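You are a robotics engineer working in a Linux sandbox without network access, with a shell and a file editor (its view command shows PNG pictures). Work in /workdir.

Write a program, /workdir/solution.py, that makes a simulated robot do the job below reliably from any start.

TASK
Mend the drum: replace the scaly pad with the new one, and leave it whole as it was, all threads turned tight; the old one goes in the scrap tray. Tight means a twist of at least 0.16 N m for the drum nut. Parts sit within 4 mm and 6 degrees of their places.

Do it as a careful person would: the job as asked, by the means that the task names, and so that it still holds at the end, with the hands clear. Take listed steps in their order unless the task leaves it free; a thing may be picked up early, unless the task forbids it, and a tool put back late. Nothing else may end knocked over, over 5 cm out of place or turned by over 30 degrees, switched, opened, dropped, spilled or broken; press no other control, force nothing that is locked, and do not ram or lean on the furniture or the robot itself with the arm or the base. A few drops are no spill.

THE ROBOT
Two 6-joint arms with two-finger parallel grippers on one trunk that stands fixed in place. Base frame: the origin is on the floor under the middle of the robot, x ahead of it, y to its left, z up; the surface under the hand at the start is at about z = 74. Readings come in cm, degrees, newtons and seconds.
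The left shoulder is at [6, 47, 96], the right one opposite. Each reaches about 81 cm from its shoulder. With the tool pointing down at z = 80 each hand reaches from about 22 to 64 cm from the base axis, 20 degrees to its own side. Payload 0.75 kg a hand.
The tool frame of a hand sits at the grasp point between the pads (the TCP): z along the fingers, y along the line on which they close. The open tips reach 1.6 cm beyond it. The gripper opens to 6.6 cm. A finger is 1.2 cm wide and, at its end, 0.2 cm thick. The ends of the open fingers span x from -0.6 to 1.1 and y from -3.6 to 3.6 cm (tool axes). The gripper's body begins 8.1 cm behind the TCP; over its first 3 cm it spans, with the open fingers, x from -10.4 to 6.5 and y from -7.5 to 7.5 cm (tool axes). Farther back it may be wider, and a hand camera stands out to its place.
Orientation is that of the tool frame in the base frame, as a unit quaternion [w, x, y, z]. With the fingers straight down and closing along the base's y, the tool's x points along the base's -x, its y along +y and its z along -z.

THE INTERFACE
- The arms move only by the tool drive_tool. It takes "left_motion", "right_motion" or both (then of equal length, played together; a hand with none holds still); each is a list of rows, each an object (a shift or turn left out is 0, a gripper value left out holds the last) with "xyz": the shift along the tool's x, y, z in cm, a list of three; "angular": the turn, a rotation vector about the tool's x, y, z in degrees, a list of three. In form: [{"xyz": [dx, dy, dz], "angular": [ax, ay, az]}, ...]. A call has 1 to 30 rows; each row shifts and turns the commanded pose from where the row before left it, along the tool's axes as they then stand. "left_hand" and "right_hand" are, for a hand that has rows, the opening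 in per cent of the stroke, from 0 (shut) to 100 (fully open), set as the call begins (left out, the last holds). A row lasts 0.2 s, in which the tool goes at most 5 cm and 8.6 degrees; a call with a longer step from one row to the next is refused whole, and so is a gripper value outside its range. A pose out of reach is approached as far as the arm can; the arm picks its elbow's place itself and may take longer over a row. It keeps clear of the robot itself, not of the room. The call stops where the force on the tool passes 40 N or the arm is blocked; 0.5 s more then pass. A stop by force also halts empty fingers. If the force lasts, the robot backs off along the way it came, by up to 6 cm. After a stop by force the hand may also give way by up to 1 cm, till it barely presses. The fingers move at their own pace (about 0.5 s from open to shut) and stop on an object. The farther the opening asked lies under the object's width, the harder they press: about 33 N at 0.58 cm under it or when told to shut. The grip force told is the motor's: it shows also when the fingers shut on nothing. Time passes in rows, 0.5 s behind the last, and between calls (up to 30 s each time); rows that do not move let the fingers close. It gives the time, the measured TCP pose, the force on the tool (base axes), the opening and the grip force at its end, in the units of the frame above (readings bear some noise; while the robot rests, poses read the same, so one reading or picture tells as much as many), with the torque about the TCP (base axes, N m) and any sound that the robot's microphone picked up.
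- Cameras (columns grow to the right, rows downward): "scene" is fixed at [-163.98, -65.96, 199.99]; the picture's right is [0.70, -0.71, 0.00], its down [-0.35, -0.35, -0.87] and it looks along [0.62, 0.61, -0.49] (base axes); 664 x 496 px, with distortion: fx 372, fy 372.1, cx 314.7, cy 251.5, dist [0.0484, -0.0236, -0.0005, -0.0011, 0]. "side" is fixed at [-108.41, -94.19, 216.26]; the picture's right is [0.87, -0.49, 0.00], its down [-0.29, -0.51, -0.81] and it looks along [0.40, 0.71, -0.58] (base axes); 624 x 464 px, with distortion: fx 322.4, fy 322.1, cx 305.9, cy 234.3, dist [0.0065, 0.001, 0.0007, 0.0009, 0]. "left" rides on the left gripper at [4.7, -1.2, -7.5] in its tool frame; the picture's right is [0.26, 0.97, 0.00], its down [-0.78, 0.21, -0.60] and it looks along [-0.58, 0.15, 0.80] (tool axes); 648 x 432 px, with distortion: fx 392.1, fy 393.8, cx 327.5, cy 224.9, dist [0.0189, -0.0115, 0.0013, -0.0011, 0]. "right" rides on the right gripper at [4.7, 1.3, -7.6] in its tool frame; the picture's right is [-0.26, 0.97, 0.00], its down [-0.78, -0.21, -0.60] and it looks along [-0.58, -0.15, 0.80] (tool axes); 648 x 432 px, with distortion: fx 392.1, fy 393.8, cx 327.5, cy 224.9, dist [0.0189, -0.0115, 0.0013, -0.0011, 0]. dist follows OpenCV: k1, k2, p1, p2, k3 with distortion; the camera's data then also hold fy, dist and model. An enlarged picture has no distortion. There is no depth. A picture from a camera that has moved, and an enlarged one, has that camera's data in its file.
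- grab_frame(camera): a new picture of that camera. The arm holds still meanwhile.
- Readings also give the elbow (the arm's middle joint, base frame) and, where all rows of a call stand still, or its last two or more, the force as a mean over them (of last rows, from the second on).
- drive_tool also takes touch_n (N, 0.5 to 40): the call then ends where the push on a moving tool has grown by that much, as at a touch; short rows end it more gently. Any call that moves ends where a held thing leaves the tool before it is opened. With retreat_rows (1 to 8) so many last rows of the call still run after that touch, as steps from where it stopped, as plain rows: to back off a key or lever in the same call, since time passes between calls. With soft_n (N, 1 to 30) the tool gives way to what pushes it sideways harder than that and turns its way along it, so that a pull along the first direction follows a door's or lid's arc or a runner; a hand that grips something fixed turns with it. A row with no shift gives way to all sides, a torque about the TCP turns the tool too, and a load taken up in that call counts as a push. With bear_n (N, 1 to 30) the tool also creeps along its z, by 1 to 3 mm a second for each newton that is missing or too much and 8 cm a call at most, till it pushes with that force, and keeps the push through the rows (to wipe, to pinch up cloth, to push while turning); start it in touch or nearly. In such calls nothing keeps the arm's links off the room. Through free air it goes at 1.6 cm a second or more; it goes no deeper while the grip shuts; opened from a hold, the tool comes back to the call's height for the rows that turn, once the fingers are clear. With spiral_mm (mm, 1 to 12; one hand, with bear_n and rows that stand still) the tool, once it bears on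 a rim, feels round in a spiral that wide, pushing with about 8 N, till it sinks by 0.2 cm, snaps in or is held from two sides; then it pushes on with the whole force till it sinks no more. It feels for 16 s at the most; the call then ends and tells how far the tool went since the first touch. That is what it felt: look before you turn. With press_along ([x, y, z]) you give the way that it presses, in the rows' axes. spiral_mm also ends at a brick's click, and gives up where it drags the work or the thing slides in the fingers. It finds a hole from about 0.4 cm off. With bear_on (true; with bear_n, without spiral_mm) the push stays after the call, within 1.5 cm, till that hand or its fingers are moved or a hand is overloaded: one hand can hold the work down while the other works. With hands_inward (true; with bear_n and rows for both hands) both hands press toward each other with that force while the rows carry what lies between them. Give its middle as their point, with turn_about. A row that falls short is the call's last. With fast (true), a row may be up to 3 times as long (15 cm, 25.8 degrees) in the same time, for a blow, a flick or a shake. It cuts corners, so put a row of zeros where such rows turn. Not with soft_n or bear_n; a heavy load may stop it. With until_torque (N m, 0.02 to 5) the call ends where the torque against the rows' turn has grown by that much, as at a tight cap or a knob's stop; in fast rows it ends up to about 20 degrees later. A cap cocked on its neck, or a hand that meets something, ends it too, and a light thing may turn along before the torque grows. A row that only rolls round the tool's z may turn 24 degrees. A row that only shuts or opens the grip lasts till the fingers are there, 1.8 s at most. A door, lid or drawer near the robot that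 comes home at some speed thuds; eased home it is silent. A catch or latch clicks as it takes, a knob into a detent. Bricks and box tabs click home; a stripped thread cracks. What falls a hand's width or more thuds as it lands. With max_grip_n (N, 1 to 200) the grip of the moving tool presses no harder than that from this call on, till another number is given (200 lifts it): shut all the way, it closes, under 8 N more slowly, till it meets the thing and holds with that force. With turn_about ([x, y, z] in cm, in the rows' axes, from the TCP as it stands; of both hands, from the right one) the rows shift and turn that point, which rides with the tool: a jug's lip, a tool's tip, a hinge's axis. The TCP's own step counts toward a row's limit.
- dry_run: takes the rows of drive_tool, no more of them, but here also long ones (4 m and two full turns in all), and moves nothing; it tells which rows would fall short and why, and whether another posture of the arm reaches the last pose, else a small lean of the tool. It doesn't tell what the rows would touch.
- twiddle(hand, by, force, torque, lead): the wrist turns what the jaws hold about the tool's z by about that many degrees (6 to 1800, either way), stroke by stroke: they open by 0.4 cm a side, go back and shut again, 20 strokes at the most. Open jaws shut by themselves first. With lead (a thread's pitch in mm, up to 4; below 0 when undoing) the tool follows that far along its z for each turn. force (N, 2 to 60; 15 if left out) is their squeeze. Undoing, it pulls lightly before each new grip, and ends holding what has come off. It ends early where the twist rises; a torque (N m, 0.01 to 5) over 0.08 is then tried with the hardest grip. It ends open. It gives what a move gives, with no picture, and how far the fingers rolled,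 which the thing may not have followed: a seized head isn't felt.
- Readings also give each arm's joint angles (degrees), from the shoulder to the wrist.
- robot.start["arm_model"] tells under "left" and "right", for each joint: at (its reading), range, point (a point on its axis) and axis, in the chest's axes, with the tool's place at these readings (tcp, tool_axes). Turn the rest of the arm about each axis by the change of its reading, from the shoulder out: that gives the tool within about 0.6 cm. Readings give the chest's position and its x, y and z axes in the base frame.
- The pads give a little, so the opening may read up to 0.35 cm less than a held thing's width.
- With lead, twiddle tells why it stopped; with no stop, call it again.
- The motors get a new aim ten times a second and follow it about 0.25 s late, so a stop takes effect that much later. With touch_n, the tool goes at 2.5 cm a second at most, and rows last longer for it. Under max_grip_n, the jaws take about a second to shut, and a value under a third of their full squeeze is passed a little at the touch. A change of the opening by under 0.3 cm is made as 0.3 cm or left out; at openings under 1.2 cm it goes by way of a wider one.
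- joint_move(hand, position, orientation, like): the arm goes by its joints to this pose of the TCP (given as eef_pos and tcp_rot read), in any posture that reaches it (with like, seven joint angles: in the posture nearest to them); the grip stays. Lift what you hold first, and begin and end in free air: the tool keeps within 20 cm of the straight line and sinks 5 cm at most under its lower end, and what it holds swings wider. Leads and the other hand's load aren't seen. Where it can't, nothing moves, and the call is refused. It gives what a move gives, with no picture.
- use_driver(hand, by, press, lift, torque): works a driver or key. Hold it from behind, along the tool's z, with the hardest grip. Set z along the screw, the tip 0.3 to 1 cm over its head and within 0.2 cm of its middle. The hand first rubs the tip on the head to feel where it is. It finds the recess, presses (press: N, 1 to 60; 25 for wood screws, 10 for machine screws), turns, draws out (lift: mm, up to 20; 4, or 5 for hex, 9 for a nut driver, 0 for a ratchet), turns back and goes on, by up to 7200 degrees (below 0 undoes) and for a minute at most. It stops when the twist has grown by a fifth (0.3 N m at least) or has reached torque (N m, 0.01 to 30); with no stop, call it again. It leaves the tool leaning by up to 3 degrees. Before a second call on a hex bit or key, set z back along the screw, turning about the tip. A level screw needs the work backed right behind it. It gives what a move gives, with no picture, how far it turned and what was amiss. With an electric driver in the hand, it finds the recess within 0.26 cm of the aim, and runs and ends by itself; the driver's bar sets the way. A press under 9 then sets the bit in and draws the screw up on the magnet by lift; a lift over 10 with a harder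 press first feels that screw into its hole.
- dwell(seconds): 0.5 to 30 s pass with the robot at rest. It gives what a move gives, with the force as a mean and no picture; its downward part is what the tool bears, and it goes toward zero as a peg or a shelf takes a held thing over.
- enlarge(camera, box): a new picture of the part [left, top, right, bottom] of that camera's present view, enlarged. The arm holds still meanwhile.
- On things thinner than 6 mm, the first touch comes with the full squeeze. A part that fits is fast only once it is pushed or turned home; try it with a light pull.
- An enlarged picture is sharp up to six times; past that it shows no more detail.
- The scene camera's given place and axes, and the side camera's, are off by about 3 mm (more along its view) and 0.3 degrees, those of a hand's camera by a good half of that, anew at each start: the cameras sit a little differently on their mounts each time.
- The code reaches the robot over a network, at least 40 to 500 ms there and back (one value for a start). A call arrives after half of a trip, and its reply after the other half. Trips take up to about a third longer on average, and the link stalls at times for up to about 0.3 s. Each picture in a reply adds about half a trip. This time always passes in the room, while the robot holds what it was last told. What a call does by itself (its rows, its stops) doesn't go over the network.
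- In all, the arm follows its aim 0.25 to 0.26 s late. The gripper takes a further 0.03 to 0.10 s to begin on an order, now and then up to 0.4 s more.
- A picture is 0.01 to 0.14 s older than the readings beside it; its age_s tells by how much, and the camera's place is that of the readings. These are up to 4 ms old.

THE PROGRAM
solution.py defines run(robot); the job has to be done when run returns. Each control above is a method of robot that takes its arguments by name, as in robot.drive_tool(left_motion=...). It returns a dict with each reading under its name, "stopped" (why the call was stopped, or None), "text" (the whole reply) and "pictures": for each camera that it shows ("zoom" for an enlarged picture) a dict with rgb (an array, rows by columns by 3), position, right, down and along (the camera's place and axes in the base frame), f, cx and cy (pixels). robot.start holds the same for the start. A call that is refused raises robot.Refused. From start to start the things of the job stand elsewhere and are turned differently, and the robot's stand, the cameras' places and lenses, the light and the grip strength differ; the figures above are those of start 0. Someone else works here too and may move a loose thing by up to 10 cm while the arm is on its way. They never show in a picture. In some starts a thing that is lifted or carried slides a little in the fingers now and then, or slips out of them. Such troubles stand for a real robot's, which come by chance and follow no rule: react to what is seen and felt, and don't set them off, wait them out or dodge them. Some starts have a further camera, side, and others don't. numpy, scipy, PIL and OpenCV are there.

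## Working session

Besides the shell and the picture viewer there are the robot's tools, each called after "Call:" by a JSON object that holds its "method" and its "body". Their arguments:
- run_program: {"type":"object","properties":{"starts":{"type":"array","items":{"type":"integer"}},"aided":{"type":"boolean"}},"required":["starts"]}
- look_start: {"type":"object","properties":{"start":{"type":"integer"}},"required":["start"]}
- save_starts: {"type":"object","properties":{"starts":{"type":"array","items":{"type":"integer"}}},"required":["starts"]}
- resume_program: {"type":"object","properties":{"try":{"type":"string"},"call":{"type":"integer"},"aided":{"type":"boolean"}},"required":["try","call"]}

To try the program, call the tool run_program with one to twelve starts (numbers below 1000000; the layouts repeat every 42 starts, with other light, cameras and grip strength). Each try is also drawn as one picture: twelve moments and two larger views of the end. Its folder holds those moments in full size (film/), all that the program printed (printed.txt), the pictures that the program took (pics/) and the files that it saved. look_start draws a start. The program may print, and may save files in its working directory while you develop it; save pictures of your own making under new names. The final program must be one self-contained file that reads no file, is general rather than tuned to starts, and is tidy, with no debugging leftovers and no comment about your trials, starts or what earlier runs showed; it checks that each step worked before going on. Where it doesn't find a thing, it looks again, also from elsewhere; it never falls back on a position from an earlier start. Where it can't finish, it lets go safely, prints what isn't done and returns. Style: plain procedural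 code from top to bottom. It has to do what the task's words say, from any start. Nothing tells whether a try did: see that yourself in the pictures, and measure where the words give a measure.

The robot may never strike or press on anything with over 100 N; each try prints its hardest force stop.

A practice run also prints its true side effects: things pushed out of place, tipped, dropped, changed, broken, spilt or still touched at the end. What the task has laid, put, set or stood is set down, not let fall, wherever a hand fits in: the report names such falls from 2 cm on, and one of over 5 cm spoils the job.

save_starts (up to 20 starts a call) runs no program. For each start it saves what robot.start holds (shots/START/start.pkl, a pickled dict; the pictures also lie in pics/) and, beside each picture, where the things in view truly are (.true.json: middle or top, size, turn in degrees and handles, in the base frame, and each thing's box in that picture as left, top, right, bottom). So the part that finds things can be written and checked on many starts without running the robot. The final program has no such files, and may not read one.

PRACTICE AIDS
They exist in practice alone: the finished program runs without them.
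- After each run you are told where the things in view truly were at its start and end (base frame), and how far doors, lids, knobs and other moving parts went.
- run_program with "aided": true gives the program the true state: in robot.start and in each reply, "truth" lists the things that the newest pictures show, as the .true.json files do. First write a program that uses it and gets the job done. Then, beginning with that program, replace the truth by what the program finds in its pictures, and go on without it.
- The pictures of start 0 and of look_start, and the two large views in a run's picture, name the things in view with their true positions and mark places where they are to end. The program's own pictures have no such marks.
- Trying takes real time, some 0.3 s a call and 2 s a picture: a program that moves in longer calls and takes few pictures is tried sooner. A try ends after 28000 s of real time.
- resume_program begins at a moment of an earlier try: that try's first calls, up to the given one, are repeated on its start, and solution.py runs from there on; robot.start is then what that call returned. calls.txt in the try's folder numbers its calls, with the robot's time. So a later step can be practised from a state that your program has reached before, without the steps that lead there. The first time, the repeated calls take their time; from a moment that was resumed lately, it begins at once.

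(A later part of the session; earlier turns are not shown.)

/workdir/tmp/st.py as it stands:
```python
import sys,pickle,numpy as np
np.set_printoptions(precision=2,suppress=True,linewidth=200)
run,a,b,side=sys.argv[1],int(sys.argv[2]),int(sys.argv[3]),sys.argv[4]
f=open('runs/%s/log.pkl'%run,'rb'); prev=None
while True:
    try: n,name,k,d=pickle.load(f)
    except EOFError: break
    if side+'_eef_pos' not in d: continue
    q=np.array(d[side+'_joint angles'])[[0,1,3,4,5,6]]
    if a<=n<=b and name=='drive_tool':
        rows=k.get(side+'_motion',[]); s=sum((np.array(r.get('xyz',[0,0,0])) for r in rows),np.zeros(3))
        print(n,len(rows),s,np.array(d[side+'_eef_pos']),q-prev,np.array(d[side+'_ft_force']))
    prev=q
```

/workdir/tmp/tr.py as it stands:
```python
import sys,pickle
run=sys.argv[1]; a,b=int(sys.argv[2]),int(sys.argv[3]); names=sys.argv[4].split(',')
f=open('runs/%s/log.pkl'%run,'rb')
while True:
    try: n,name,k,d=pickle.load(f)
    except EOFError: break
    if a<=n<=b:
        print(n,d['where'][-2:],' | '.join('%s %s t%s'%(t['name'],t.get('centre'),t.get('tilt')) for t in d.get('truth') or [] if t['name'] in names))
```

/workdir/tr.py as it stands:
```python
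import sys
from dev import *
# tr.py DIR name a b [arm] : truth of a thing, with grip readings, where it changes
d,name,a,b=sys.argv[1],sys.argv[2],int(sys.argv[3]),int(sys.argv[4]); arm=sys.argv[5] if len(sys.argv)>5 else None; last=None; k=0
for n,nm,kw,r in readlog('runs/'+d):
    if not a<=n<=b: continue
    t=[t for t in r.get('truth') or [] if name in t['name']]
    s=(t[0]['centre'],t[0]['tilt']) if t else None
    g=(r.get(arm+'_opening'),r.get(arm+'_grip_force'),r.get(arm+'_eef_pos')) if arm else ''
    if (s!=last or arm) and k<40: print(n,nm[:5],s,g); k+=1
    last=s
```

```bash
cd /workdir; cat grips.py | head -40; cat runs/071_start175/printed.txt | head -20; grep -n "" runs/071_start175/notes.txt | sed -n '/fit_pad/,/put_back/p' | head -60
```

```text
import sys
from lib import *
D=[]
for d in sorted(sum([glob.glob('runs/'+a+'*') for a in sys.argv[1:]],[])):
    L=readlog(d); st=L[0][3]
    if st['clock']>0: continue
    A={h:new_arm(h,st) for h in('left','right')}; T={}; lastc=None
    for i,(n,name,k,r) in enumerate(L):
        for h,a in (r.get('arms') or {}).items(): A[h].offset=a['offset']; A[h].drum=a['drum']
        for t in r.get('truth') or []: T[t['name']]=t
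        if name!='drive_tool': continue
        h='left' if 'left_motion' in k else 'right'
        if k.get(h+'_hand')==0 and r['where'][-1]=='grip' and ('unscrew' in r['where'] or 'tighten' in r['where']):
            link.now=L[i-1][3] if 'left_eef_pos' in L[i-1][3] else r; p,rot=pose(A[h]); z=T['drum nut']['centre'][2]
            e=rot.T@(at_height(A[h].drum,z+.15)-p)
            nx=L[i+1][3]
            D.append((e[0],e[1],e[2],r[h+'_opening'],nx.get(h+'_opening',0),r[h+'_grip_force'],d[5:],n))
import pickle; pickle.dump(D,open('tmp/grips.pkl','wb'))
X=np.array([x[:6] for x in D]); print(len(X))
for lo in np.arange(0,1.6,.15):
    m=(X[:,2]>=lo)&(X[:,2]<lo+.15)
    if m.any(): print('z %.2f n %d open %.2f min %.2f max %.2f after %.2f'%(lo,m.sum(),X[m,3].mean(),X[m,3].min(),X[m,3].max(),X[m,4].mean()))
for lo in np.arange(-.3,.3,.08):
    m=(X[:,0]>=lo)&(X[:,0]<lo+.08)
    if m.any(): print('x %.2f n %d open %.2f min %.2f after %.2f'%(lo,m.sum(),X[m,3].mean(),X[m,3].min(),X[m,4].mean()))
for x in D:
    if x[4]<2.6: print(np.round(x[:6],2),x[6:])
o=np.argsort(X[:,2]); Image.fromarray(np.hstack([plot(X[o,2],X[o,3],line=False,w=600,h=300,title='open vs z'),plot(X[o,0],X[o,3],line=False,w=600,h=300,title='open vs x')])).save('tmp/m.png')
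Mishap: the new pad catches on the cage
Mishap: the new pad came loose in the fingers
Mishap: the new pad came loose in the fingers
The drum is mended.
calls 760 clock 1288.5 cpu 21
375: 325  574.5 > fit_pad [left]
376: 325  574.5  > see_pad [left,new pad]
377: 326  576.5   travel [left,[ 25.7   26.64 112.26],M,3.00] -> True (1) miss [ 0.16  0.18 -0.48] [ 0.5  0.4 -0.2]
378: 327  576.5   locate_pad [_,new pad] -> <[35.12 22.6  75.07] t[-0.2 -0.2] seen 1.00 sup 0.97> (0) new pad [35.6, 22.2, 81.2] t0
379: 327  576.5  see_pad  -> None (2) 
380: 327  576.5  > pinch_pad [left,new pad,True]
381: 328  579.8   travel [left,[ 38.6  26.4 102. ],M,3.00] -> True (1) miss [ 0.05  0.06 -0.44] [0.6 1.1 0.3]
382: 329  581.6   travel [left,[38.6  26.4  90.36],M,3.00] -> True (1) miss [-0.06 -0.03  0.17] [-0.1  0.1 -0.1]
383: 330  583.1   settle [left,[38.6  26.4  89.96],M,0.20,0.50,3] -> None (1) miss [ 0.06 -0.13  0.04] [-0.2  0.1 -0.2]
384: 332  585.4   travel [left,[38.6  26.4  87.66],M,1.00] -> True (1) miss [-0.11  0.1  -0.1 ] [ 0.2 -0.  -0.1]
385: 334  588.1   settle [left,[38.6  26.4  87.36],M,0.10,0.15,6] -> None (2) miss [-0.07 -0.06 -0.  ] [ 0.1 -0.2  0.3]
386: 335  591.1   grip [left,0,9] -> 1.69 (1) 8.40
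387: 335  591.1  pinch_pad  -> True (8) 
388: 335  591.1  > raise_pad [left]
389: 336  594.2   travel [left,[38.52 26.2  94.37],M,1.00] -> True (1) miss [0.08 0.07 0.28] [ 0.2 -0.4 -0.3]
390: 337  597.5   travel [left,[ 38.52  26.2  112.39],M,1.50] -> True (1) miss [ 0.11  0.29 -0.41] [0.2 0.4 0.6]
391: 337  597.5  raise_pad  -> None (2) 
392: 337  597.5  > slip_on [left]
393: 338  600.5   travel [left,[ 44.54   8.09 112.29],M,2.00] -> True (1) miss [-0.27 -0.33 -0.03] [ 0.5 -0.2 -0.7]
394: 339  603.3   travel [left,[ 44.54   8.09 101.09],M,1.50] -> True (1) miss [-0.01 -0.11  0.01] [-0.4  0.3  0.2]
395: 347  615.6   settle [left,[ 44.54   8.09 100.09],M,0.10,0.30,8] -> None (8) miss [-0.17  0.08  0.19] [0.1 0.1 0.2]
396: 348  616.9   dive [left,2.00] -> False (1) [ 44.41   8.17 100.3 ] load 4.6
397: 353  623.8   ease [left] -> None (5) [ 42.98   7.37 100.53] load 0.6
398: 354  625.6   grip [left,1.60,3] -> 1.62 (1) 0.80
399: 354  625.6   > slide [left,[44.54  8.09 89.99],M]
400: 355  628.4    travel [left,[44.54  8.09 99.27],M,0.70] -> True (1) miss [0.52 0.45 0.49] [-0.4 -0.5  0.7]
401: 357  631.7    settle [left,[44.54  8.09 99.27],M,0.15,0.50,2] -> None (2) miss [-0.04  0.03 -0.13] [0.2 0.3 0. ]
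402: 358  633.5    travel [left,[44.54  8.09 97.94],M,0.70] -> True (1) miss [ 0.28 -0.2   0.81] [-1.  -1.   0.1]
403: 359  635.3    settle [left,[44.54  8.09 97.94],M,0.15,0.50,2] -> None (1) miss [-0.04  0.03  0.12] [-0.   0.5  0.2]
404: 359  635.3   slide  -> False (5) 
405: 359  635.3  x slip_on Trouble('the new pad catches on the cage')
406: 359  635.3 x fit_pad Trouble('the new pad catches on the cage')
407: 359  635.3 > free_hand [left]
408: 359  635.3  > raise_pad [left]
409: 359  635.3   > slide [left,[ 44.5    8.13 101.06],M]
410: 360  637.6    travel [left,[44.5   8.13 99.06],M,0.70] -> True (1) miss [-0.21  0.31 -0.77] [1.3 1.  0.1]
411: 361  639.2    settle [left,[44.5   8.13 99.06],M,0.15,0.50,2] -> None (1) miss [ 0.06 -0.12 -0.48] [-0.1  0.1  0.2]
412: 362  641.2    travel [left,[ 44.5    8.13 100.06],M,0.70] -> True (1) miss [-0.09  0.17 -0.23] [ 0.7  0.1 -0.2]
413: 363  641.2     !! ['stopped in row 1 (left hand): the held thing left the tool; the commanded pose is now the measured one']
414: 363  642.0    x settle Trouble('the new pad came loose in the fingers')
415: 363  642.0   x slide Trouble('the new pad came loose in the fingers')
416: 363  642.0  x raise_pad Trouble('the new pad came loose in the fingers')
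417: 363  642.0 x free_hand Trouble('the new pad came loose in the fingers')
418: 363  642.0 > free_hand [left]
419: 363  642.0  > raise_pad [left]
420: 363  642.0   > slide [left,[ 44.44   8.26 102.94],M]
421: 364  643.6    travel [left,[ 44.44   8.26 100.94],M,0.70] -> True (1) miss [-0.04  0.04 -0.32] [ 0.2  0.2 -0. ]
422: 364  643.6    settle [left,[ 44.44   8.26 100.94],M,0.15,0.50,2] -> None (0) miss [-0.04  0.04 -0.32] [ 0.2  0.2 -0. ]
423: 365  643.6     !! ['stopped in row 2 (left hand): the held thing left the tool; the commanded pose is now the measured one']
424: 365  645.2    x travel Trouble('the new pad came loose in the fingers')
425: 365  645.2   x slide Trouble('the new pad came loose in the fingers')
426: 365  645.2  x raise_pad Trouble('the new pad came loose in the fingers')
427: 365  645.2 x free_hand Trouble('the new pad came loose in the fingers')
428: 365  645.2 > fit_pad [left]
429: 365  645.2  > see_pad [left,new pad]
430: 366  648.4   travel [left,[ 25.82  26.99 112.12],M,3.00] -> True (1) miss [-0.23  0.09  0.11] [-0.7 -0.8  0. ]
431: 367  648.4   locate_pad [_,new pad] -> <[41.13  4.24 86.03] t[11.3 20.4] seen 0.93 sup 0.96> (0) new pad [42.7, 6.1, 91.3] t24
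432: 368  654.6   travel [left,[ 32.87  13.02 114.69],M,3.00] -> True (1) miss [ 0.2  -0.11 -0.58] [1.  0.7 0.2]
433: 369  654.6   locate_pad [_,new pad] -> <[41.14  4.49 85.79] t[11.2 20.4] seen 1.00 sup 0.95> (0) new pad [42.7, 6.1, 91.3] t24
434: 369  654.6  see_pad  -> None (4) 
```

```bash
cd /workdir; python3 tmp/st.py 071_start175 345 360 left; python3 tmp/tr.py 071_start175 326 370 "new pad" | head
```

```text
345 2 [ 0.13 -0.29  0.24] [ 44.79   7.29 100.73] [ 0.1  0.2 -0.2  0.   0.4  0. ] [2.3 5.9 9.6]
346 3 [ 0.62 -0.11  0.29] [ 44.43   7.08 100.42] [ 0.2  0.   0.5  0.8 -0.4  0. ] [ 5.9 -0.3 11.6]
347 3 [-0.73  0.37 -1.12] [ 44.48   7.26 100.78] [-0.1 -0.5  0.1 -0.6  0.1  0. ] [2.3 3.2 8.1]
348 2 [ 0.13 -0.    0.26] [ 44.52   7.26 100.8 ] [ 0.   0.   0.  -0.1 -0.1  0. ] [4.4 1.5 8.5]
349 2 [-0.22  0.01 -0.43] [ 44.49   7.38 100.8 ] [ 0.1  0.   0.1 -0.2  0.3  0. ] [1.9 2.7 5.8]
350 2 [-0.22  0.01 -0.43] [ 44.14   7.06 100.88] [ 0.3 -0.1 -0.1  0.3  0.1 -0.2] [ 4.7 -0.8  5. ]
351 2 [-0.22  0.01 -0.43] [ 43.84   6.91 100.96] [ 0.4 -0.2  0.1 -0.1  0.1  0. ] [ 4.7 -2.2  3.9]
352 2 [-0.22  0.01 -0.43] [ 43.56   6.86 100.94] [ 0.2 -0.1  0.1  0.2  0.4  0. ] [ 3.4 -0.9  1.3]
353 2 [-0.21  0.01 -0.43] [ 43.08   6.46 101.03] [ 0.7 -0.2  0.2  0.  -0.1  0.1] [ 4.9 -3.9  1.8]
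354 3 [0. 0. 0.] [ 43.     6.44 101.09] [ 0.  -0.2  0.3  0.2 -0.5  0. ] [ 5.3 -3.9  0.8]
355 6 [1.29 2.32 2.85] [ 45.18   7.63 100.26] [-2.5  1.   0.3 -0.2 -2.1 -0.2] [-1.2  1.6  7.5]
356 4 [ 0.14 -1.25  0.23] [44.33  7.   99.82] [1.1 0.4 0.  0.2 0.4 0. ] [-1.2  2.   5.9]
357 3 [-0.14  0.95 -0.01] [44.62  7.21 99.63] [-0.4  0.2  0.   0.   0.   0. ] [-2.2  2.   7.4]
358 2 [ 0.76 -0.17  1.12] [44.92  6.98 99.27] [ 0.   0.   1.3 -0.1 -3.1  0.1] [ 1.4 -0.1 10.8]
359 4 [ 0.54 -0.17  0.35] [44.61  7.22 98.55] [0.  0.5 0.1 0.3 1.2 0. ] [-1.6  2.5  9.6]
360 4 [-1.71  0.05 -2.32] [44.42  7.52 98.76] [ 0.   0.  -1.1 -0.3  2.7  0.3] [-0.6  2.5  0.8]
326 ['see_pad', 'travel'] new pad [35.6, 22.2, 81.2] t0
327 ['fit_pad', 'see_pad'] new pad [35.6, 22.2, 81.2] t0
328 ['pinch_pad', 'travel'] new pad [35.6, 22.2, 81.2] t0
329 ['pinch_pad', 'travel'] new pad [35.6, 22.2, 81.2] t0
330 ['pinch_pad', 'settle'] new pad [35.6, 22.2, 81.2] t0
331 ['fit_pad', 'pinch_pad'] new pad [35.6, 22.2, 81.2] t0
332 ['pinch_pad', 'travel'] new pad [35.6, 22.2, 81.2] t0
333 ['pinch_pad', 'settle'] new pad [35.6, 22.2, 81.2] t0
334 ['pinch_pad', 'settle'] new pad [35.6, 22.2, 81.2] t0
335 ['pinch_pad', 'grip'] new pad [35.6, 22.2, 81.3] t1
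```

Call:
{"method": "run_program", "body": {"starts": [180,185,186,187,188,189,190,191,192,193,194,195], "aided": true}}

```text
start 180: the program ran to its end; ended at 1195 s after 770 calls; force stops 0; side effects: none; picture: runs/074_start180/film.png
truly, at the start (base frame, cm): new pad middle [44.6, 23.4, 81.2], turned 95.0 degrees; end wheel middle [41.5, 4.0, 90.0], turned -90.0 degrees; thrust collar middle [41.5, 4.0, 91.9], turned -90.0 degrees; drum nut middle [41.5, 4.0, 93.1], turned -90.0 degrees; axle bush middle [41.5, 4.0, 95.0], turned -90.0 degrees; scaly pad middle [41.5, 4.0, 83.4], turned -90.0 degrees; scrap top [41.0, -22.5, 75.6], turned -90.0 degrees; drum cage middle [41.5, 4.0, 85.5], turned -90.0 degrees; drum kit board middle [37.0, 4.0, 75.5], turned -90.0 degrees; scrap tray middle [41.0, -22.5, 76.9], turned -90.0 degrees
truly, at the end (base frame, cm): new pad middle [41.4, 3.9, 83.4], turned 92.0 degrees; end wheel middle [41.6, 3.9, 90.0], turned -87.0 degrees; thrust collar middle [41.6, 3.9, 91.9], turned -29.0 degrees; drum nut middle [41.5, 4.0, 93.1], turned 34.0 degrees; axle bush middle [41.5, 4.0, 95.0], turned -95.0 degrees; scaly pad middle [41.5, -22.6, 81.6], turned -89.0 degrees; scrap top [41.0, -22.5, 75.6], turned -90.0 degrees; scrap tray middle [41.0, -22.5, 76.9], turned -90.0 degrees; drum cage middle [41.5, 4.0, 85.5], turned -90.0 degrees
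Mishap: the thrust collar slipped out of the fingers
The drum is mended.
calls 770 clock 1194.4 cpu 24

start 185: the program ran to its end; ended at 968 s after 706 calls; force stops 0; side effects: none; picture: runs/074_start185/film.png
truly, at the start (base frame, cm): new pad middle [43.5, 27.9, 81.2], turned -29.0 degrees; end wheel middle [41.5, -6.0, 90.0], turned -90.0 degrees; thrust collar middle [41.5, -6.0, 91.9], turned -90.0 degrees; drum nut middle [41.5, -6.0, 93.1], turned -90.0 degrees; axle bush middle [41.5, -6.0, 95.0], turned -90.0 degrees; scaly pad middle [41.5, -6.0, 83.4], turned -90.0 degrees; scrap top [41.0, -32.5, 75.6], turned -90.0 degrees; drum cage middle [41.5, -6.0, 85.5], turned -90.0 degrees; drum kit board middle [37.0, -6.0, 75.5], turned -90.0 degrees; scrap tray middle [41.0, -32.5, 76.9], turned -90.0 degrees
truly, at the end (base frame, cm): new pad middle [41.4, -6.0, 83.4], turned -37.0 degrees; end wheel middle [41.5, -6.0, 90.0], turned -92.0 degrees; scaly pad middle [40.9, -32.5, 81.6], turned -89.0 degrees; scrap top [41.0, -32.5, 75.6], turned -90.0 degrees; scrap tray middle [41.0, -32.5, 76.9], turned -90.0 degrees; drum cage middle [41.5, -6.0, 85.5], turned -92.0 degrees
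The drum is mended.
calls 706 clock 968.1 cpu 15

start 186: the program ran to its end; ended at 1047 s after 729 calls; force stops 0; side effects: none; picture: runs/074_start186/film.png
truly, at the start (base frame, cm): new pad middle [42.1, 20.1, 81.2], turned -167.0 degrees; end wheel middle [41.5, 4.0, 90.0], turned -90.0 degrees; thrust collar middle [41.5, 4.0, 91.9], turned -90.0 degrees; drum nut middle [41.5, 4.0, 93.1], turned -90.0 degrees; scaly pad middle [41.5, 4.0, 83.4], turned -90.0 degrees; scrap top [41.0, -22.5, 75.6], turned -90.0 degrees; drum cage middle [41.5, 4.0, 85.5], turned -90.0 degrees; drum kit board middle [37.0, 4.0, 75.5], turned -90.0 degrees; scrap tray middle [41.0, -22.5, 76.9], turned -90.0 degrees
truly, at the end (base frame, cm): new pad middle [41.4, 4.0, 83.4], turned -171.0 degrees; end wheel middle [41.5, 4.0, 90.0], turned -88.0 degrees; thrust collar middle [41.5, 4.0, 91.9], turned -68.0 degrees; drum nut middle [41.5, 4.0, 93.1], turned -43.0 degrees; axle bush middle [41.5, 4.0, 95.0], turned -91.0 degrees; scaly pad middle [41.1, -22.2, 81.6], turned -84.0 degrees; scrap top [41.0, -22.5, 75.6], turned -90.0 degrees; scrap tray middle [41.0, -22.5, 76.9], turned -90.0 degrees; drum cage middle [41.5, 4.0, 85.5], turned -92.0 degrees; drum leaflet middle [67.1, -18.4, 87.3], turned -85.0 degrees
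Mishap: the drum nut slipped out of the fingers
The drum is mended.
calls 729 clock 1047.3 cpu 21

start 187: the program ran to its end; ended at 798 s after 541 calls; force stops 0; side effects: dr cage was pushed out of place; picture: runs/074_start187/film.png
truly, at the start (base frame, cm): new pad middle [36.6, 24.3, 81.2], turned 63.0 degrees; end wheel middle [41.5, 4.0, 90.0], turned -90.0 degrees; thrust collar middle [41.5, 4.0, 91.9], turned -90.0 degrees; drum nut middle [41.5, 4.0, 93.1], turned -90.0 degrees; axle bush middle [41.5, 4.0, 95.0], turned -90.0 degrees; scaly pad middle [41.5, 4.0, 83.4], turned -90.0 degrees; scrap top [41.0, -22.5, 75.6], turned -90.0 degrees; drum cage middle [41.5, 4.0, 85.5], turned -90.0 degrees; drum kit board middle [37.0, 4.0, 75.5], turned -90.0 degrees; scrap tray middle [41.0, -22.5, 76.9], turned -90.0 degrees
truly, at the end (base frame, cm): new pad middle [43.5, 6.9, 82.8], turned 98.0 degrees; end wheel middle [49.1, 54.2, 75.4], turned -28.0 degrees; drum nut middle [34.9, 62.4, 74.7], turned 104.0 degrees; scaly pad middle [41.6, -23.1, 81.6], turned -89.0 degrees; scrap top [41.0, -22.5, 75.6], turned -90.0 degrees; drum cage middle [36.4, -2.9, 85.3], turned -100.0 degrees; scrap tray middle [41.0, -22.5, 76.9], turned -90.0 degrees; drum kit board middle [37.0, 4.0, 75.5], turned -90.0 degrees
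Mishap: the new pad catches on the cage
Mishap: the new pad came loose in the fingers
Mishap: the new pad came loose in the fingers
Mishap: the new pad came loose in the fingers
Mishap: the new pad lies where it cannot be gripped
Mishap: the new pad lies where it cannot be gripped
Mishap: the new pad lies where it cannot be gripped
Mishap: the new pad lies where it cannot be gripped
Mishap: the new pad lies where it cannot be gripped
Mishap: the new pad lies where it cannot be gripped
Stopped, as the new pad lies where it cannot be gripped.
Not done: fit the new pad; put back the end wheel; put back the thrust collar; put back the drum nut; tighten the drum nut; put back the axle bush
calls 541 clock 797.5 cpu 38

start 188: the program ran to its end; ended at 974 s after 763 calls; force stops 0; side effects: none; picture: runs/074_start188/film.png
truly, at the start (base frame, cm): new pad middle [50.2, 13.1, 81.2], turned -76.0 degrees; end wheel middle [41.5, -6.0, 90.0], turned -90.0 degrees; scaly pad middle [41.5, -6.0, 83.4], turned -90.0 degrees; scrap top [41.0, -32.5, 75.6], turned -90.0 degrees; drum cage middle [41.5, -6.0, 85.5], turned -90.0 degrees; drum kit board middle [37.0, -6.0, 75.5], turned -90.0 degrees; scrap tray middle [41.0, -32.5, 76.9], turned -90.0 degrees
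truly, at the end (base frame, cm): new pad middle [41.5, -6.1, 83.4], turned -79.0 degrees; end wheel middle [41.6, -6.0, 90.0], turned -91.0 degrees; scaly pad middle [41.0, -32.9, 81.6], turned -85.0 degrees; scrap top [41.0, -32.5, 75.6], turned -90.0 degrees; scrap tray middle [41.0, -32.5, 76.9], turned -90.0 degrees; drum cage middle [41.5, -6.0, 85.5], turned -92.0 degrees
Mishap: the scaly pad came loose in the fingers
Mishap: the scaly pad slipped out of the fingers
The drum is mended.
calls 763 clock 974.1 cpu 16

start 189: the program ran to its end; ended at 1043 s after 686 calls; force stops 0; side effects: none; picture: runs/074_start189/film.png
truly, at the start (base frame, cm): new pad middle [41.4, 22.7, 81.2], turned 39.0 degrees; end wheel middle [36.5, 4.0, 90.0], turned -90.0 degrees; thrust collar middle [36.5, 4.0, 91.9], turned -90.0 degrees; drum nut middle [36.5, 4.0, 93.1], turned -90.0 degrees; scaly pad middle [36.5, 4.0, 83.4], turned -90.0 degrees; scrap top [36.0, -22.5, 75.6], turned -90.0 degrees; drum cage middle [36.5, 4.0, 85.5], turned -90.0 degrees; drum kit board middle [32.0, 4.0, 75.5], turned -90.0 degrees; scrap tray middle [36.0, -22.5, 76.9], turned -90.0 degrees
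truly, at the end (base frame, cm): new pad middle [36.4, 3.9, 83.4], turned 38.0 degrees; end wheel middle [36.5, 4.0, 90.0], turned -82.0 degrees; thrust collar middle [36.5, 3.9, 91.9], turned -82.0 degrees; drum nut middle [36.5, 4.0, 93.1], turned 13.0 degrees; axle bush middle [36.5, 4.0, 95.0], turned -91.0 degrees; scaly pad middle [35.8, -22.4, 81.6], turned -87.0 degrees; scrap tray middle [36.0, -22.5, 76.9], turned -90.0 degrees; drum leaflet middle [66.4, -25.3, 87.3], turned -108.0 degrees; drum cage middle [36.5, 4.0, 85.5], turned -92.0 degrees
The drum is mended.
calls 686 clock 1043.1 cpu 16

start 190: the program ran to its end; ended at 980 s after 694 calls; force stops 0; side effects: none; picture: runs/074_start190/film.png
truly, at the start (base frame, cm): new pad middle [40.6, 25.6, 81.2], turned -96.0 degrees; end wheel middle [36.5, -6.0, 90.0], turned -90.0 degrees; thrust collar middle [36.5, -6.0, 91.9], turned -90.0 degrees; drum nut middle [36.5, -6.0, 93.1], turned -90.0 degrees; axle bush middle [36.5, -6.0, 95.0], turned -90.0 degrees; scaly pad middle [36.5, -6.0, 83.4], turned -90.0 degrees; scrap top [36.0, -32.5, 75.6], turned -90.0 degrees; drum cage middle [36.5, -6.0, 85.5], turned -90.0 degrees; drum kit board middle [32.0, -6.0, 75.5], turned -90.0 degrees; scrap tray middle [36.0, -32.5, 76.9], turned -90.0 degrees
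truly, at the end (base frame, cm): new pad middle [36.4, -6.0, 83.4], turned -106.0 degrees; end wheel middle [36.5, -5.9, 90.0], turned -91.0 degrees; thrust collar middle [36.5, -5.9, 91.9], turned -91.0 degrees; drum nut middle [36.5, -6.0, 93.1], turned 26.0 degrees; axle bush middle [36.5, -6.0, 95.0], turned -90.0 degrees; scaly pad middle [35.9, -32.5, 81.6], turned -88.0 degrees; scrap top [36.0, -32.5, 75.6], turned -90.0 degrees; scrap tray middle [36.0, -32.5, 76.9], turned -90.0 degrees; drum leaflet middle [61.8, -39.2, 87.3], turned -96.0 degrees; drum cage middle [36.5, -6.0, 85.5], turned -92.0 degrees
The drum is mended.
calls 694 clock 979.5 cpu 15

start 191: the program ran to its end; ended at 1143 s after 799 calls; force stops 1, the hardest at 40 N; side effects: none; picture: runs/074_start191/film.png
truly, at the start (base frame, cm): new pad middle [36.1, 35.7, 81.2], turned -34.0 degrees; end wheel middle [41.5, 4.0, 90.0], turned -90.0 degrees; drum nut middle [41.5, 4.0, 93.1], turned -90.0 degrees; scaly pad middle [41.5, 4.0, 83.4], turned -90.0 degrees; scrap top [41.0, -22.5, 75.6], turned -90.0 degrees; drum cage middle [41.5, 4.0, 85.5], turned -90.0 degrees; drum kit board middle [37.0, 4.0, 75.5], turned -90.0 degrees; scrap tray middle [41.0, -22.5, 76.9], turned -90.0 degrees
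truly, at the end (base frame, cm): new pad middle [41.6, 3.7, 83.4], turned -39.0 degrees; end wheel middle [41.6, 3.8, 90.0], turned -85.0 degrees; drum nut middle [41.6, 3.9, 93.1], turned -154.0 degrees; axle bush middle [41.6, 3.9, 95.0], turned -97.0 degrees; scaly pad middle [41.4, -22.2, 81.6], turned -89.0 degrees; scrap top [41.0, -22.6, 75.6], turned -90.0 degrees; scrap tray middle [41.0, -22.6, 76.9], turned -90.0 degrees; drum cage middle [41.6, 3.9, 85.5], turned -92.0 degrees
Mishap: the drum nut slipped out of the fingers
The drum is mended.
calls 799 clock 1142.7 cpu 17

start 192: the program ran to its end; ended at 1282 s after 796 calls; force stops 0; side effects: none; picture: runs/074_start192/film.png
truly, at the start (base frame, cm): new pad middle [36.3, 24.4, 81.2], turned -46.0 degrees; end wheel middle [41.5, 4.0, 90.0], turned -90.0 degrees; thrust collar middle [41.5, 4.0, 91.9], turned -90.0 degrees; drum nut middle [41.5, 4.0, 93.1], turned -90.0 degrees; axle bush middle [41.5, 4.0, 95.0], turned -90.0 degrees; scaly pad middle [41.5, 4.0, 83.4], turned -90.0 degrees; scrap top [41.0, -22.5, 75.6], turned -90.0 degrees; drum cage middle [41.5, 4.0, 85.5], turned -90.0 degrees; drum kit board middle [37.0, 4.0, 75.5], turned -90.0 degrees; scrap tray middle [41.0, -22.5, 76.9], turned -90.0 degrees
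truly, at the end (base frame, cm): new pad middle [41.5, 3.9, 83.4], turned -46.0 degrees; end wheel middle [41.5, 4.0, 90.0], turned -86.0 degrees; thrust collar middle [41.5, 4.0, 91.9], turned -80.0 degrees; drum nut middle [41.5, 4.1, 93.1], turned -90.0 degrees; axle bush middle [41.5, 4.1, 95.0], turned -91.0 degrees; scaly pad middle [41.5, -22.5, 81.6], turned -89.0 degrees; scrap top [41.0, -22.5, 75.6], turned -90.0 degrees; scrap tray middle [41.0, -22.5, 76.9], turned -90.0 degrees; drum cage middle [41.5, 4.1, 85.5], turned -90.0 degrees
Mishap: the drum nut slipped out of the fingers
The drum is mended.
calls 796 clock 1282.0 cpu 17

start 193: the program ran to its end; ended at 1052 s after 772 calls; force stops 0; side effects: none; picture: runs/074_start193/film.png
truly, at the start (base frame, cm): new pad middle [43.6, 9.9, 81.2], turned 10.0 degrees; end wheel middle [36.5, -6.0, 90.0], turned -90.0 degrees; thrust collar middle [36.5, -6.0, 91.9], turned -90.0 degrees; drum nut middle [36.5, -6.0, 93.1], turned -90.0 degrees; axle bush middle [36.5, -6.0, 95.0], turned -90.0 degrees; scaly pad middle [36.5, -6.0, 83.4], turned -90.0 degrees; scrap top [36.0, -32.5, 75.6], turned -90.0 degrees; drum cage middle [36.5, -6.0, 85.5], turned -90.0 degrees; drum kit board middle [32.0, -6.0, 75.5], turned -90.0 degrees; scrap tray middle [36.0, -32.5, 76.9], turned -90.0 degrees
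truly, at the end (base frame, cm): new pad middle [36.4, -6.1, 83.4], turned 6.0 degrees; end wheel middle [36.5, -5.9, 90.0], turned -100.0 degrees; drum nut middle [36.5, -6.0, 93.1], turned 30.0 degrees; scaly pad middle [35.8, -33.3, 81.6], turned -85.0 degrees; scrap top [36.0, -32.5, 75.6], turned -90.0 degrees; scrap tray middle [36.0, -32.5, 76.9], turned -90.0 degrees; drum leaflet middle [64.8, -31.3, 87.3], turned -94.0 degrees; drum cage middle [36.5, -6.0, 85.5], turned -92.0 degrees
The drum is mended.
calls 772 clock 1052.4 cpu 16

start 194: the program ran to its end; ended at 969 s after 714 calls; force stops 0; side effects: none; picture: runs/074_start194/film.png
truly, at the start (base frame, cm): new pad middle [46.8, 26.1, 81.2], turned 96.0 degrees; end wheel middle [46.5, 9.0, 90.0], turned -90.0 degrees; thrust collar middle [46.5, 9.0, 91.9], turned -90.0 degrees; drum nut middle [46.5, 9.0, 93.1], turned -90.0 degrees; axle bush middle [46.5, 9.0, 95.0], turned -90.0 degrees; scaly pad middle [46.5, 9.0, 83.4], turned -90.0 degrees; scrap top [46.0, -17.5, 75.6], turned -90.0 degrees; drum cage middle [46.5, 9.0, 85.5], turned -90.0 degrees; drum kit board middle [42.0, 9.0, 75.5], turned -90.0 degrees; scrap tray middle [46.0, -17.5, 76.9], turned -90.0 degrees
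truly, at the end (base frame, cm): new pad middle [46.5, 9.0, 83.4], turned 93.0 degrees; end wheel middle [46.5, 8.9, 90.0], turned -85.0 degrees; thrust collar middle [46.5, 9.0, 91.9], turned -77.0 degrees; drum nut middle [46.5, 9.0, 93.1], turned 112.0 degrees; axle bush middle [46.5, 9.0, 95.0], turned -89.0 degrees; scaly pad middle [47.0, -17.3, 81.6], turned -91.0 degrees; scrap top [46.0, -17.5, 75.6], turned -90.0 degrees; scrap tray middle [46.0, -17.5, 76.9], turned -90.0 degrees; drum cage middle [46.5, 9.0, 85.5], turned -92.0 degrees
Mishap: the drum nut slipped out of the fingers
Mishap: the drum nut slipped out of the fingers
The drum is mended.
calls 714 clock 968.8 cpu 16

start 195: the program ran to its end; ended at 1091 s after 683 calls; force stops 0; side effects: none; picture: runs/074_start195/film.png
truly, at the start (base frame, cm): new pad middle [36.0, 32.3, 81.2], turned 16.0 degrees; end wheel middle [41.5, 4.0, 90.0], turned -90.0 degrees; thrust collar middle [41.5, 4.0, 91.9], turned -90.0 degrees; drum nut middle [41.5, 4.0, 93.1], turned -90.0 degrees; axle bush middle [41.5, 4.0, 95.0], turned -90.0 degrees; scaly pad middle [41.5, 4.0, 83.4], turned -90.0 degrees; scrap top [41.0, -22.5, 75.6], turned -90.0 degrees; drum cage middle [41.5, 4.0, 85.5], turned -90.0 degrees; drum kit board middle [37.0, 4.0, 75.5], turned -90.0 degrees; scrap tray middle [41.0, -22.5, 76.9], turned -90.0 degrees
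truly, at the end (base frame, cm): new pad middle [41.5, 3.9, 83.4], turned 22.0 degrees; end wheel middle [41.5, 4.0, 90.0], turned -83.0 degrees; thrust collar middle [41.5, 3.9, 91.9], turned -83.0 degrees; drum nut middle [41.5, 4.0, 93.1], turned 21.0 degrees; axle bush middle [41.5, 4.0, 95.0], turned -93.0 degrees; scaly pad middle [41.3, -22.1, 81.6], turned -87.0 degrees; scrap top [41.0, -22.5, 75.6], turned -90.0 degrees; scrap tray middle [41.0, -22.5, 76.9], turned -90.0 degrees; drum cage middle [41.5, 4.0, 85.5], turned -92.0 degrees
The drum is mended.
calls 683 clock 1090.4 cpu 15
```

```bash
cd /workdir; grep -n "" runs/074_start187/notes.txt | sed -n '/> fit_pad/,$p' | cut -c1-190 | head -90
```

```text
383: 314  459.1 > fit_pad [left]
384: 314  459.1  > see_pad [left,new pad]
385: 315  460.5   travel [left,[ 27.66  28.66 112.1 ],M,3.00] -> True (1) miss [ 0.15  0.28 -0.4 ] [0.5 0.4 0.1]
386: 316  460.5   locate_pad [_,new pad] -> <[36.98 24.67 75.18] t[-0.   0.1] seen 1.00 sup 0.99> (0) new pad [36.6, 24.3, 81.2] t0
387: 316  460.5  see_pad  -> None (2) 
388: 316  460.5  > pinch_pad [left,new pad,True]
389: 317  462.9   travel [left,[ 40.41  28.52 102.  ],M,3.00] -> True (1) miss [-0.1   0.13 -0.3 ] [0.6 1.1 0. ]
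390: 318  464.4   travel [left,[40.41 28.52 90.46],M,3.00] -> True (1) miss [ 0.23 -0.11  0.1 ] [-0.2 -0.   0.1]
391: 319  465.6   settle [left,[40.41 28.52 90.06],M,0.20,0.50,3] -> None (1) miss [ 0.   -0.17 -0.05] [-0.3 -0.1 -0.1]
392: 321  467.2   travel [left,[40.41 28.52 87.76],M,1.00] -> True (1) miss [ 0.13 -0.04  0.03] [ 0.4  0.1 -0.1]
393: 324  470.6   settle [left,[40.41 28.52 87.46],M,0.10,0.15,6] -> None (3) miss [-0.03  0.05 -0.03] [0.2 0.2 0.5]
394: 325  473.0   grip [left,0,9] -> 1.75 (1) 4.50
395: 325  473.0  pinch_pad  -> True (9) 
396: 325  473.0  > raise_pad [left]
397: 326  475.8   travel [left,[40.41 28.61 94.41],M,1.00] -> True (1) miss [0.05 0.04 0.38] [-0.  -0.7 -0.1]
398: 327  479.4   travel [left,[ 40.41  28.61 112.39],M,1.50] -> True (1) miss [ 0.04  0.07 -0.61] [ 0.3  0.8 -0. ]
399: 327  479.4  raise_pad  -> None (2) 
400: 327  479.4  > slip_on [left]
401: 328  482.2   travel [left,[ 45.35   8.22 112.41],M,2.00] -> True (1) miss [-0.1  -0.28 -0.  ] [ 0.6 -0.1  0. ]
402: 329  484.5   travel [left,[ 45.35   8.22 101.21],M,1.50] -> True (1) miss [0.33 0.21 0.04] [-0.  -0.3  0. ]
403: 337  493.9   settle [left,[ 45.35   8.22 100.21],M,0.10,0.30,8] -> None (8) miss [ 0.3   0.27 -0.91] [0.4 0.5 0. ]
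404: 338  494.9   dive [left,2.00] -> False (1) [45.64  8.6  98.99] load 6.2
405: 343  500.3   ease [left] -> None (5) [43.36  6.96 98.85] load 0.1
406: 344  501.7   grip [left,1.60,3] -> 1.62 (1) 1.50
407: 344  501.7   > slide [left,[45.35  8.22 90.11],M]
408: 345  503.9    travel [left,[45.35  8.22 97.46],M,0.70] -> True (1) miss [ 0.16 -0.23  0.34] [-0.7  0.   0.2]
409: 347  506.8    settle [left,[45.35  8.22 97.46],M,0.15,0.50,2] -> None (2) miss [ 0.04 -0.   -0.15] [-0.1  0.4  0. ]
410: 348  508.4    travel [left,[45.35  8.22 96.24],M,0.70] -> True (1) miss [-0.38 -0.41  0.48] [-0.3 -0.1  0.2]
411: 350  511.6    settle [left,[45.35  8.22 96.24],M,0.15,0.50,2] -> None (2) miss [-0.21 -0.16  0.06] [ 0.1  0.3 -0.5]
412: 351  513.2    travel [left,[45.35  8.22 95.01],M,0.70] -> True (1) miss [0.48 0.03 0.22] [-1.  -0.5  1.2]
413: 353  516.5    settle [left,[45.35  8.22 95.01],M,0.15,0.50,2] -> None (2) miss [-0.06  0.05 -0.06] [-0.1 -0.2 -0.7]
414: 354  518.3    travel [left,[45.35  8.22 93.79],M,0.70] -> True (1) miss [0.14 0.01 0.2 ] [-0.2  0.1  0.6]
415: 354  518.3    settle [left,[45.35  8.22 93.79],M,0.15,0.50,2] -> None (0) miss [0.14 0.01 0.2 ] [-0.2  0.1  0.6]
416: 355  520.0    travel [left,[45.35  8.22 92.56],M,0.70] -> True (1) miss [ 0.09 -0.11  0.47] [-0.7 -0.4 -0.1]
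417: 355  520.0    settle [left,[45.35  8.22 92.56],M,0.15,0.50,2] -> None (0) miss [ 0.09 -0.11  0.47] [-0.7 -0.4 -0.1]
418: 356  521.8    travel [left,[45.35  8.22 91.34],M,0.70] -> True (1) miss [0.29 0.08 0.63] [-0.7 -0.3  0.8]
419: 358  524.4    settle [left,[45.35  8.22 91.34],M,0.15,0.50,2] -> None (2) miss [0.31 0.18 0.42] [ 0.1 -0.2  0.7]
420: 358  524.4   slide  -> False (14) 
421: 358  524.4  x slip_on Trouble('the new pad catches on the cage')
422: 358  524.4 x fit_pad Trouble('the new pad catches on the cage')
423: 358  524.4 > free_hand [left]
424: 358  524.4  > raise_pad [left]
425: 358  524.4   > slide [left,[ 45.66   8.4  100.21],M]
426: 359  526.1    travel [left,[45.66  8.4  92.97],M,0.70] -> True (1) miss [-0.34  0.14 -1.12] [ 1.   0.4 -0.5]
427: 361  529.4    settle [left,[45.66  8.4  92.97],M,0.15,0.50,2] -> None (2) miss [-0.27 -0.09 -0.47] [ 0.5  0.4 -0.7]
428: 362  529.4     !! ['stopped in row 3 (left hand): the held thing left the tool; the commanded pose is now the measured one']
429: 362  530.7    x travel Trouble('the new pad came loose in the fingers')
430: 362  530.7   x slide Trouble('the new pad came loose in the fingers')
431: 362  530.7  x raise_pad Trouble('the new pad came loose in the fingers')
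432: 362  530.7 x free_hand Trouble('the new pad came loose in the fingers')
433: 362  530.7 > free_hand [left]
434: 362  530.7  > raise_pad [left]
435: 362  530.7   > slide [left,[ 45.64   8.44 100.22],M]
436: 363  532.8    travel [left,[45.64  8.44 95.17],M,0.70] -> True (1) miss [ 0.05 -0.   -0.02] [ 0.   0.2 -0.2]
437: 363  532.8    settle [left,[45.64  8.44 95.17],M,0.15,0.50,2] -> None (0) miss [ 0.05 -0.   -0.02] [ 0.   0.2 -0.2]
438: 364  534.3    travel [left,[45.64  8.44 96.43],M,0.70] -> True (1) miss [-0.15 -0.08 -0.11] [ 0.  -0.2  0.1]
439: 365  535.6    settle [left,[45.64  8.44 96.43],M,0.15,0.50,2] -> None (1) miss [-0.12 -0.09  0.01] [ 0.  -0.1  0.2]
440: 366  537.2    travel [left,[45.64  8.44 97.69],M,0.70] -> True (1) miss [0.24 0.23 0.14] [-0.1  0.1  0.2]
441: 367  538.5    settle [left,[45.64  8.44 97.69],M,0.15,0.50,2] -> None (1) miss [-0.1  -0.01 -0.1 ] [ 0.2 -0.2 -0.3]
442: 368  540.5    travel [left,[45.64  8.44 98.96],M,0.70] -> True (1) miss [ 0.22 -0.02  0.15] [-0.5  0.   0.1]
443: 370  543.0    settle [left,[45.64  8.44 98.96],M,0.15,0.50,2] -> None (2) miss [ 0.1   0.3  -0.03] [0.1 0.4 0.1]
444: 371  544.8    travel [left,[ 45.64   8.44 100.22],M,0.70] -> True (1) miss [-0.05 -0.22 -0.05] [ 0.2 -0.1 -0.1]
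445: 372  546.1    settle [left,[ 45.64   8.44 100.22],M,0.15,0.50,2] -> None (1) miss [ 0.06 -0.06 -0.01] [-0.1  0.2  0.3]
446: 372  546.1   slide  -> True (10) 
447: 373  549.4   travel [left,[ 45.64   8.44 112.39],M,1.00] -> True (1) miss [ 0.05  0.17 -0.1 ] [ 0.  -0.1  0. ]
448: 374  550.3   travel [left,[ 45.64   8.44 112.39],M,1.50] -> True (1) miss [-0.   -0.06  0.04] [ 0.   0.  -0.1]
449: 374  550.3  raise_pad  -> None (12) 
450: 374  550.3  > stand_pad [left]
451: 375  553.2   travel [left,[ 40.73  28.83 112.39],M,2.00] -> True (1) miss [-0.32  0.1   0.29] [-0.6 -0.4  0.1]
452: 376  556.1   travel [left,[40.73 28.83 91.98],M,2.00] -> True (1) miss [-0.08 -0.16 -0.36] [-0.   0.5 -0.5]
453: 377  556.1    !! ['stopped in row 6 (left hand): the held thing left the tool; the commanded pose is now the measured one']
454: 377  558.5   x settle Trouble('the new pad came loose in the fingers')
455: 377  558.5  x stand_pad Trouble('the new pad came loose in the fingers')
456: 377  558.5 x free_hand Trouble('the new pad came loose in the fingers')
457: 377  558.5 > fit_pad [left]
458: 377  558.5  > see_pad [left,new pad]
459: 378  560.4   travel [left,[ 40.67  28.89 102.  ],M,3.00] -> True (1) miss [-0.    0.04 -0.11] [ 0.2 -0.1  0.5]
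460: 379  562.2   travel [left,[ 27.39  28.45 112.08],M,3.00] -> True (1) miss [ 0.13 -0.1  -0.12] [ 0.3 -0.4 -0.5]
461: 380  562.2   locate_pad [_,new pad] -> <[40.47 24.25 75.17] t[-0.1  0.2] seen 1.00 sup 0.99> (0) new pad [40.0, 24.0, 81.2] t0
462: 381  566.5   travel [left,[ 30.74  27.64 112.08],M,3.00] -> True (1) miss [-0.06  0.15 -0.02] [ 0.2  0.6 -0.1]
463: 382  566.5   locate_pad [_,new pad] -> <[40.34 24.36 75.17] t[0.  0.1] seen 1.00 sup 0.99> (0) new pad [40.0, 24.0, 81.2] t0
464: 382  566.5  see_pad  -> None (5) 
465: 382  566.5  > pinch_pad [left,new pad,True]
466: 383  568.9   travel [left,[ 43.77  28.21 102.  ],M,3.00] -> True (1) miss [-0.12  0.35  0.02] [0.1 0.6 0.6]
467: 384  570.4   travel [left,[43.77 28.21 90.45],M,3.00] -> True (1) miss [ 0.01 -0.47 -0.08] [-0.3  0.  -0.7]
468: 385  571.7   settle [left,[43.77 28.21 90.05],M,0.20,0.50,3] -> None (1) miss [0.17 0.1  0.01] [-0.  -0.3  0.2]
469: 387  573.2   travel [left,[43.77 28.21 87.75],M,1.00] -> True (1) miss [-0.08 -0.07  0.02] [-0.3 -0.1 -0.2]
470: 390  577.1   settle [left,[43.77 28.21 87.45],M,0.10,0.15,6] -> None (3) miss [-0.06 -0.05 -0.06] [0.1 0.1 0.1]
471: 391  579.8   grip [left,0,9] -> 1.77 (1) 6.30
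472: 391  579.8  pinch_pad  -> True (9) 
```

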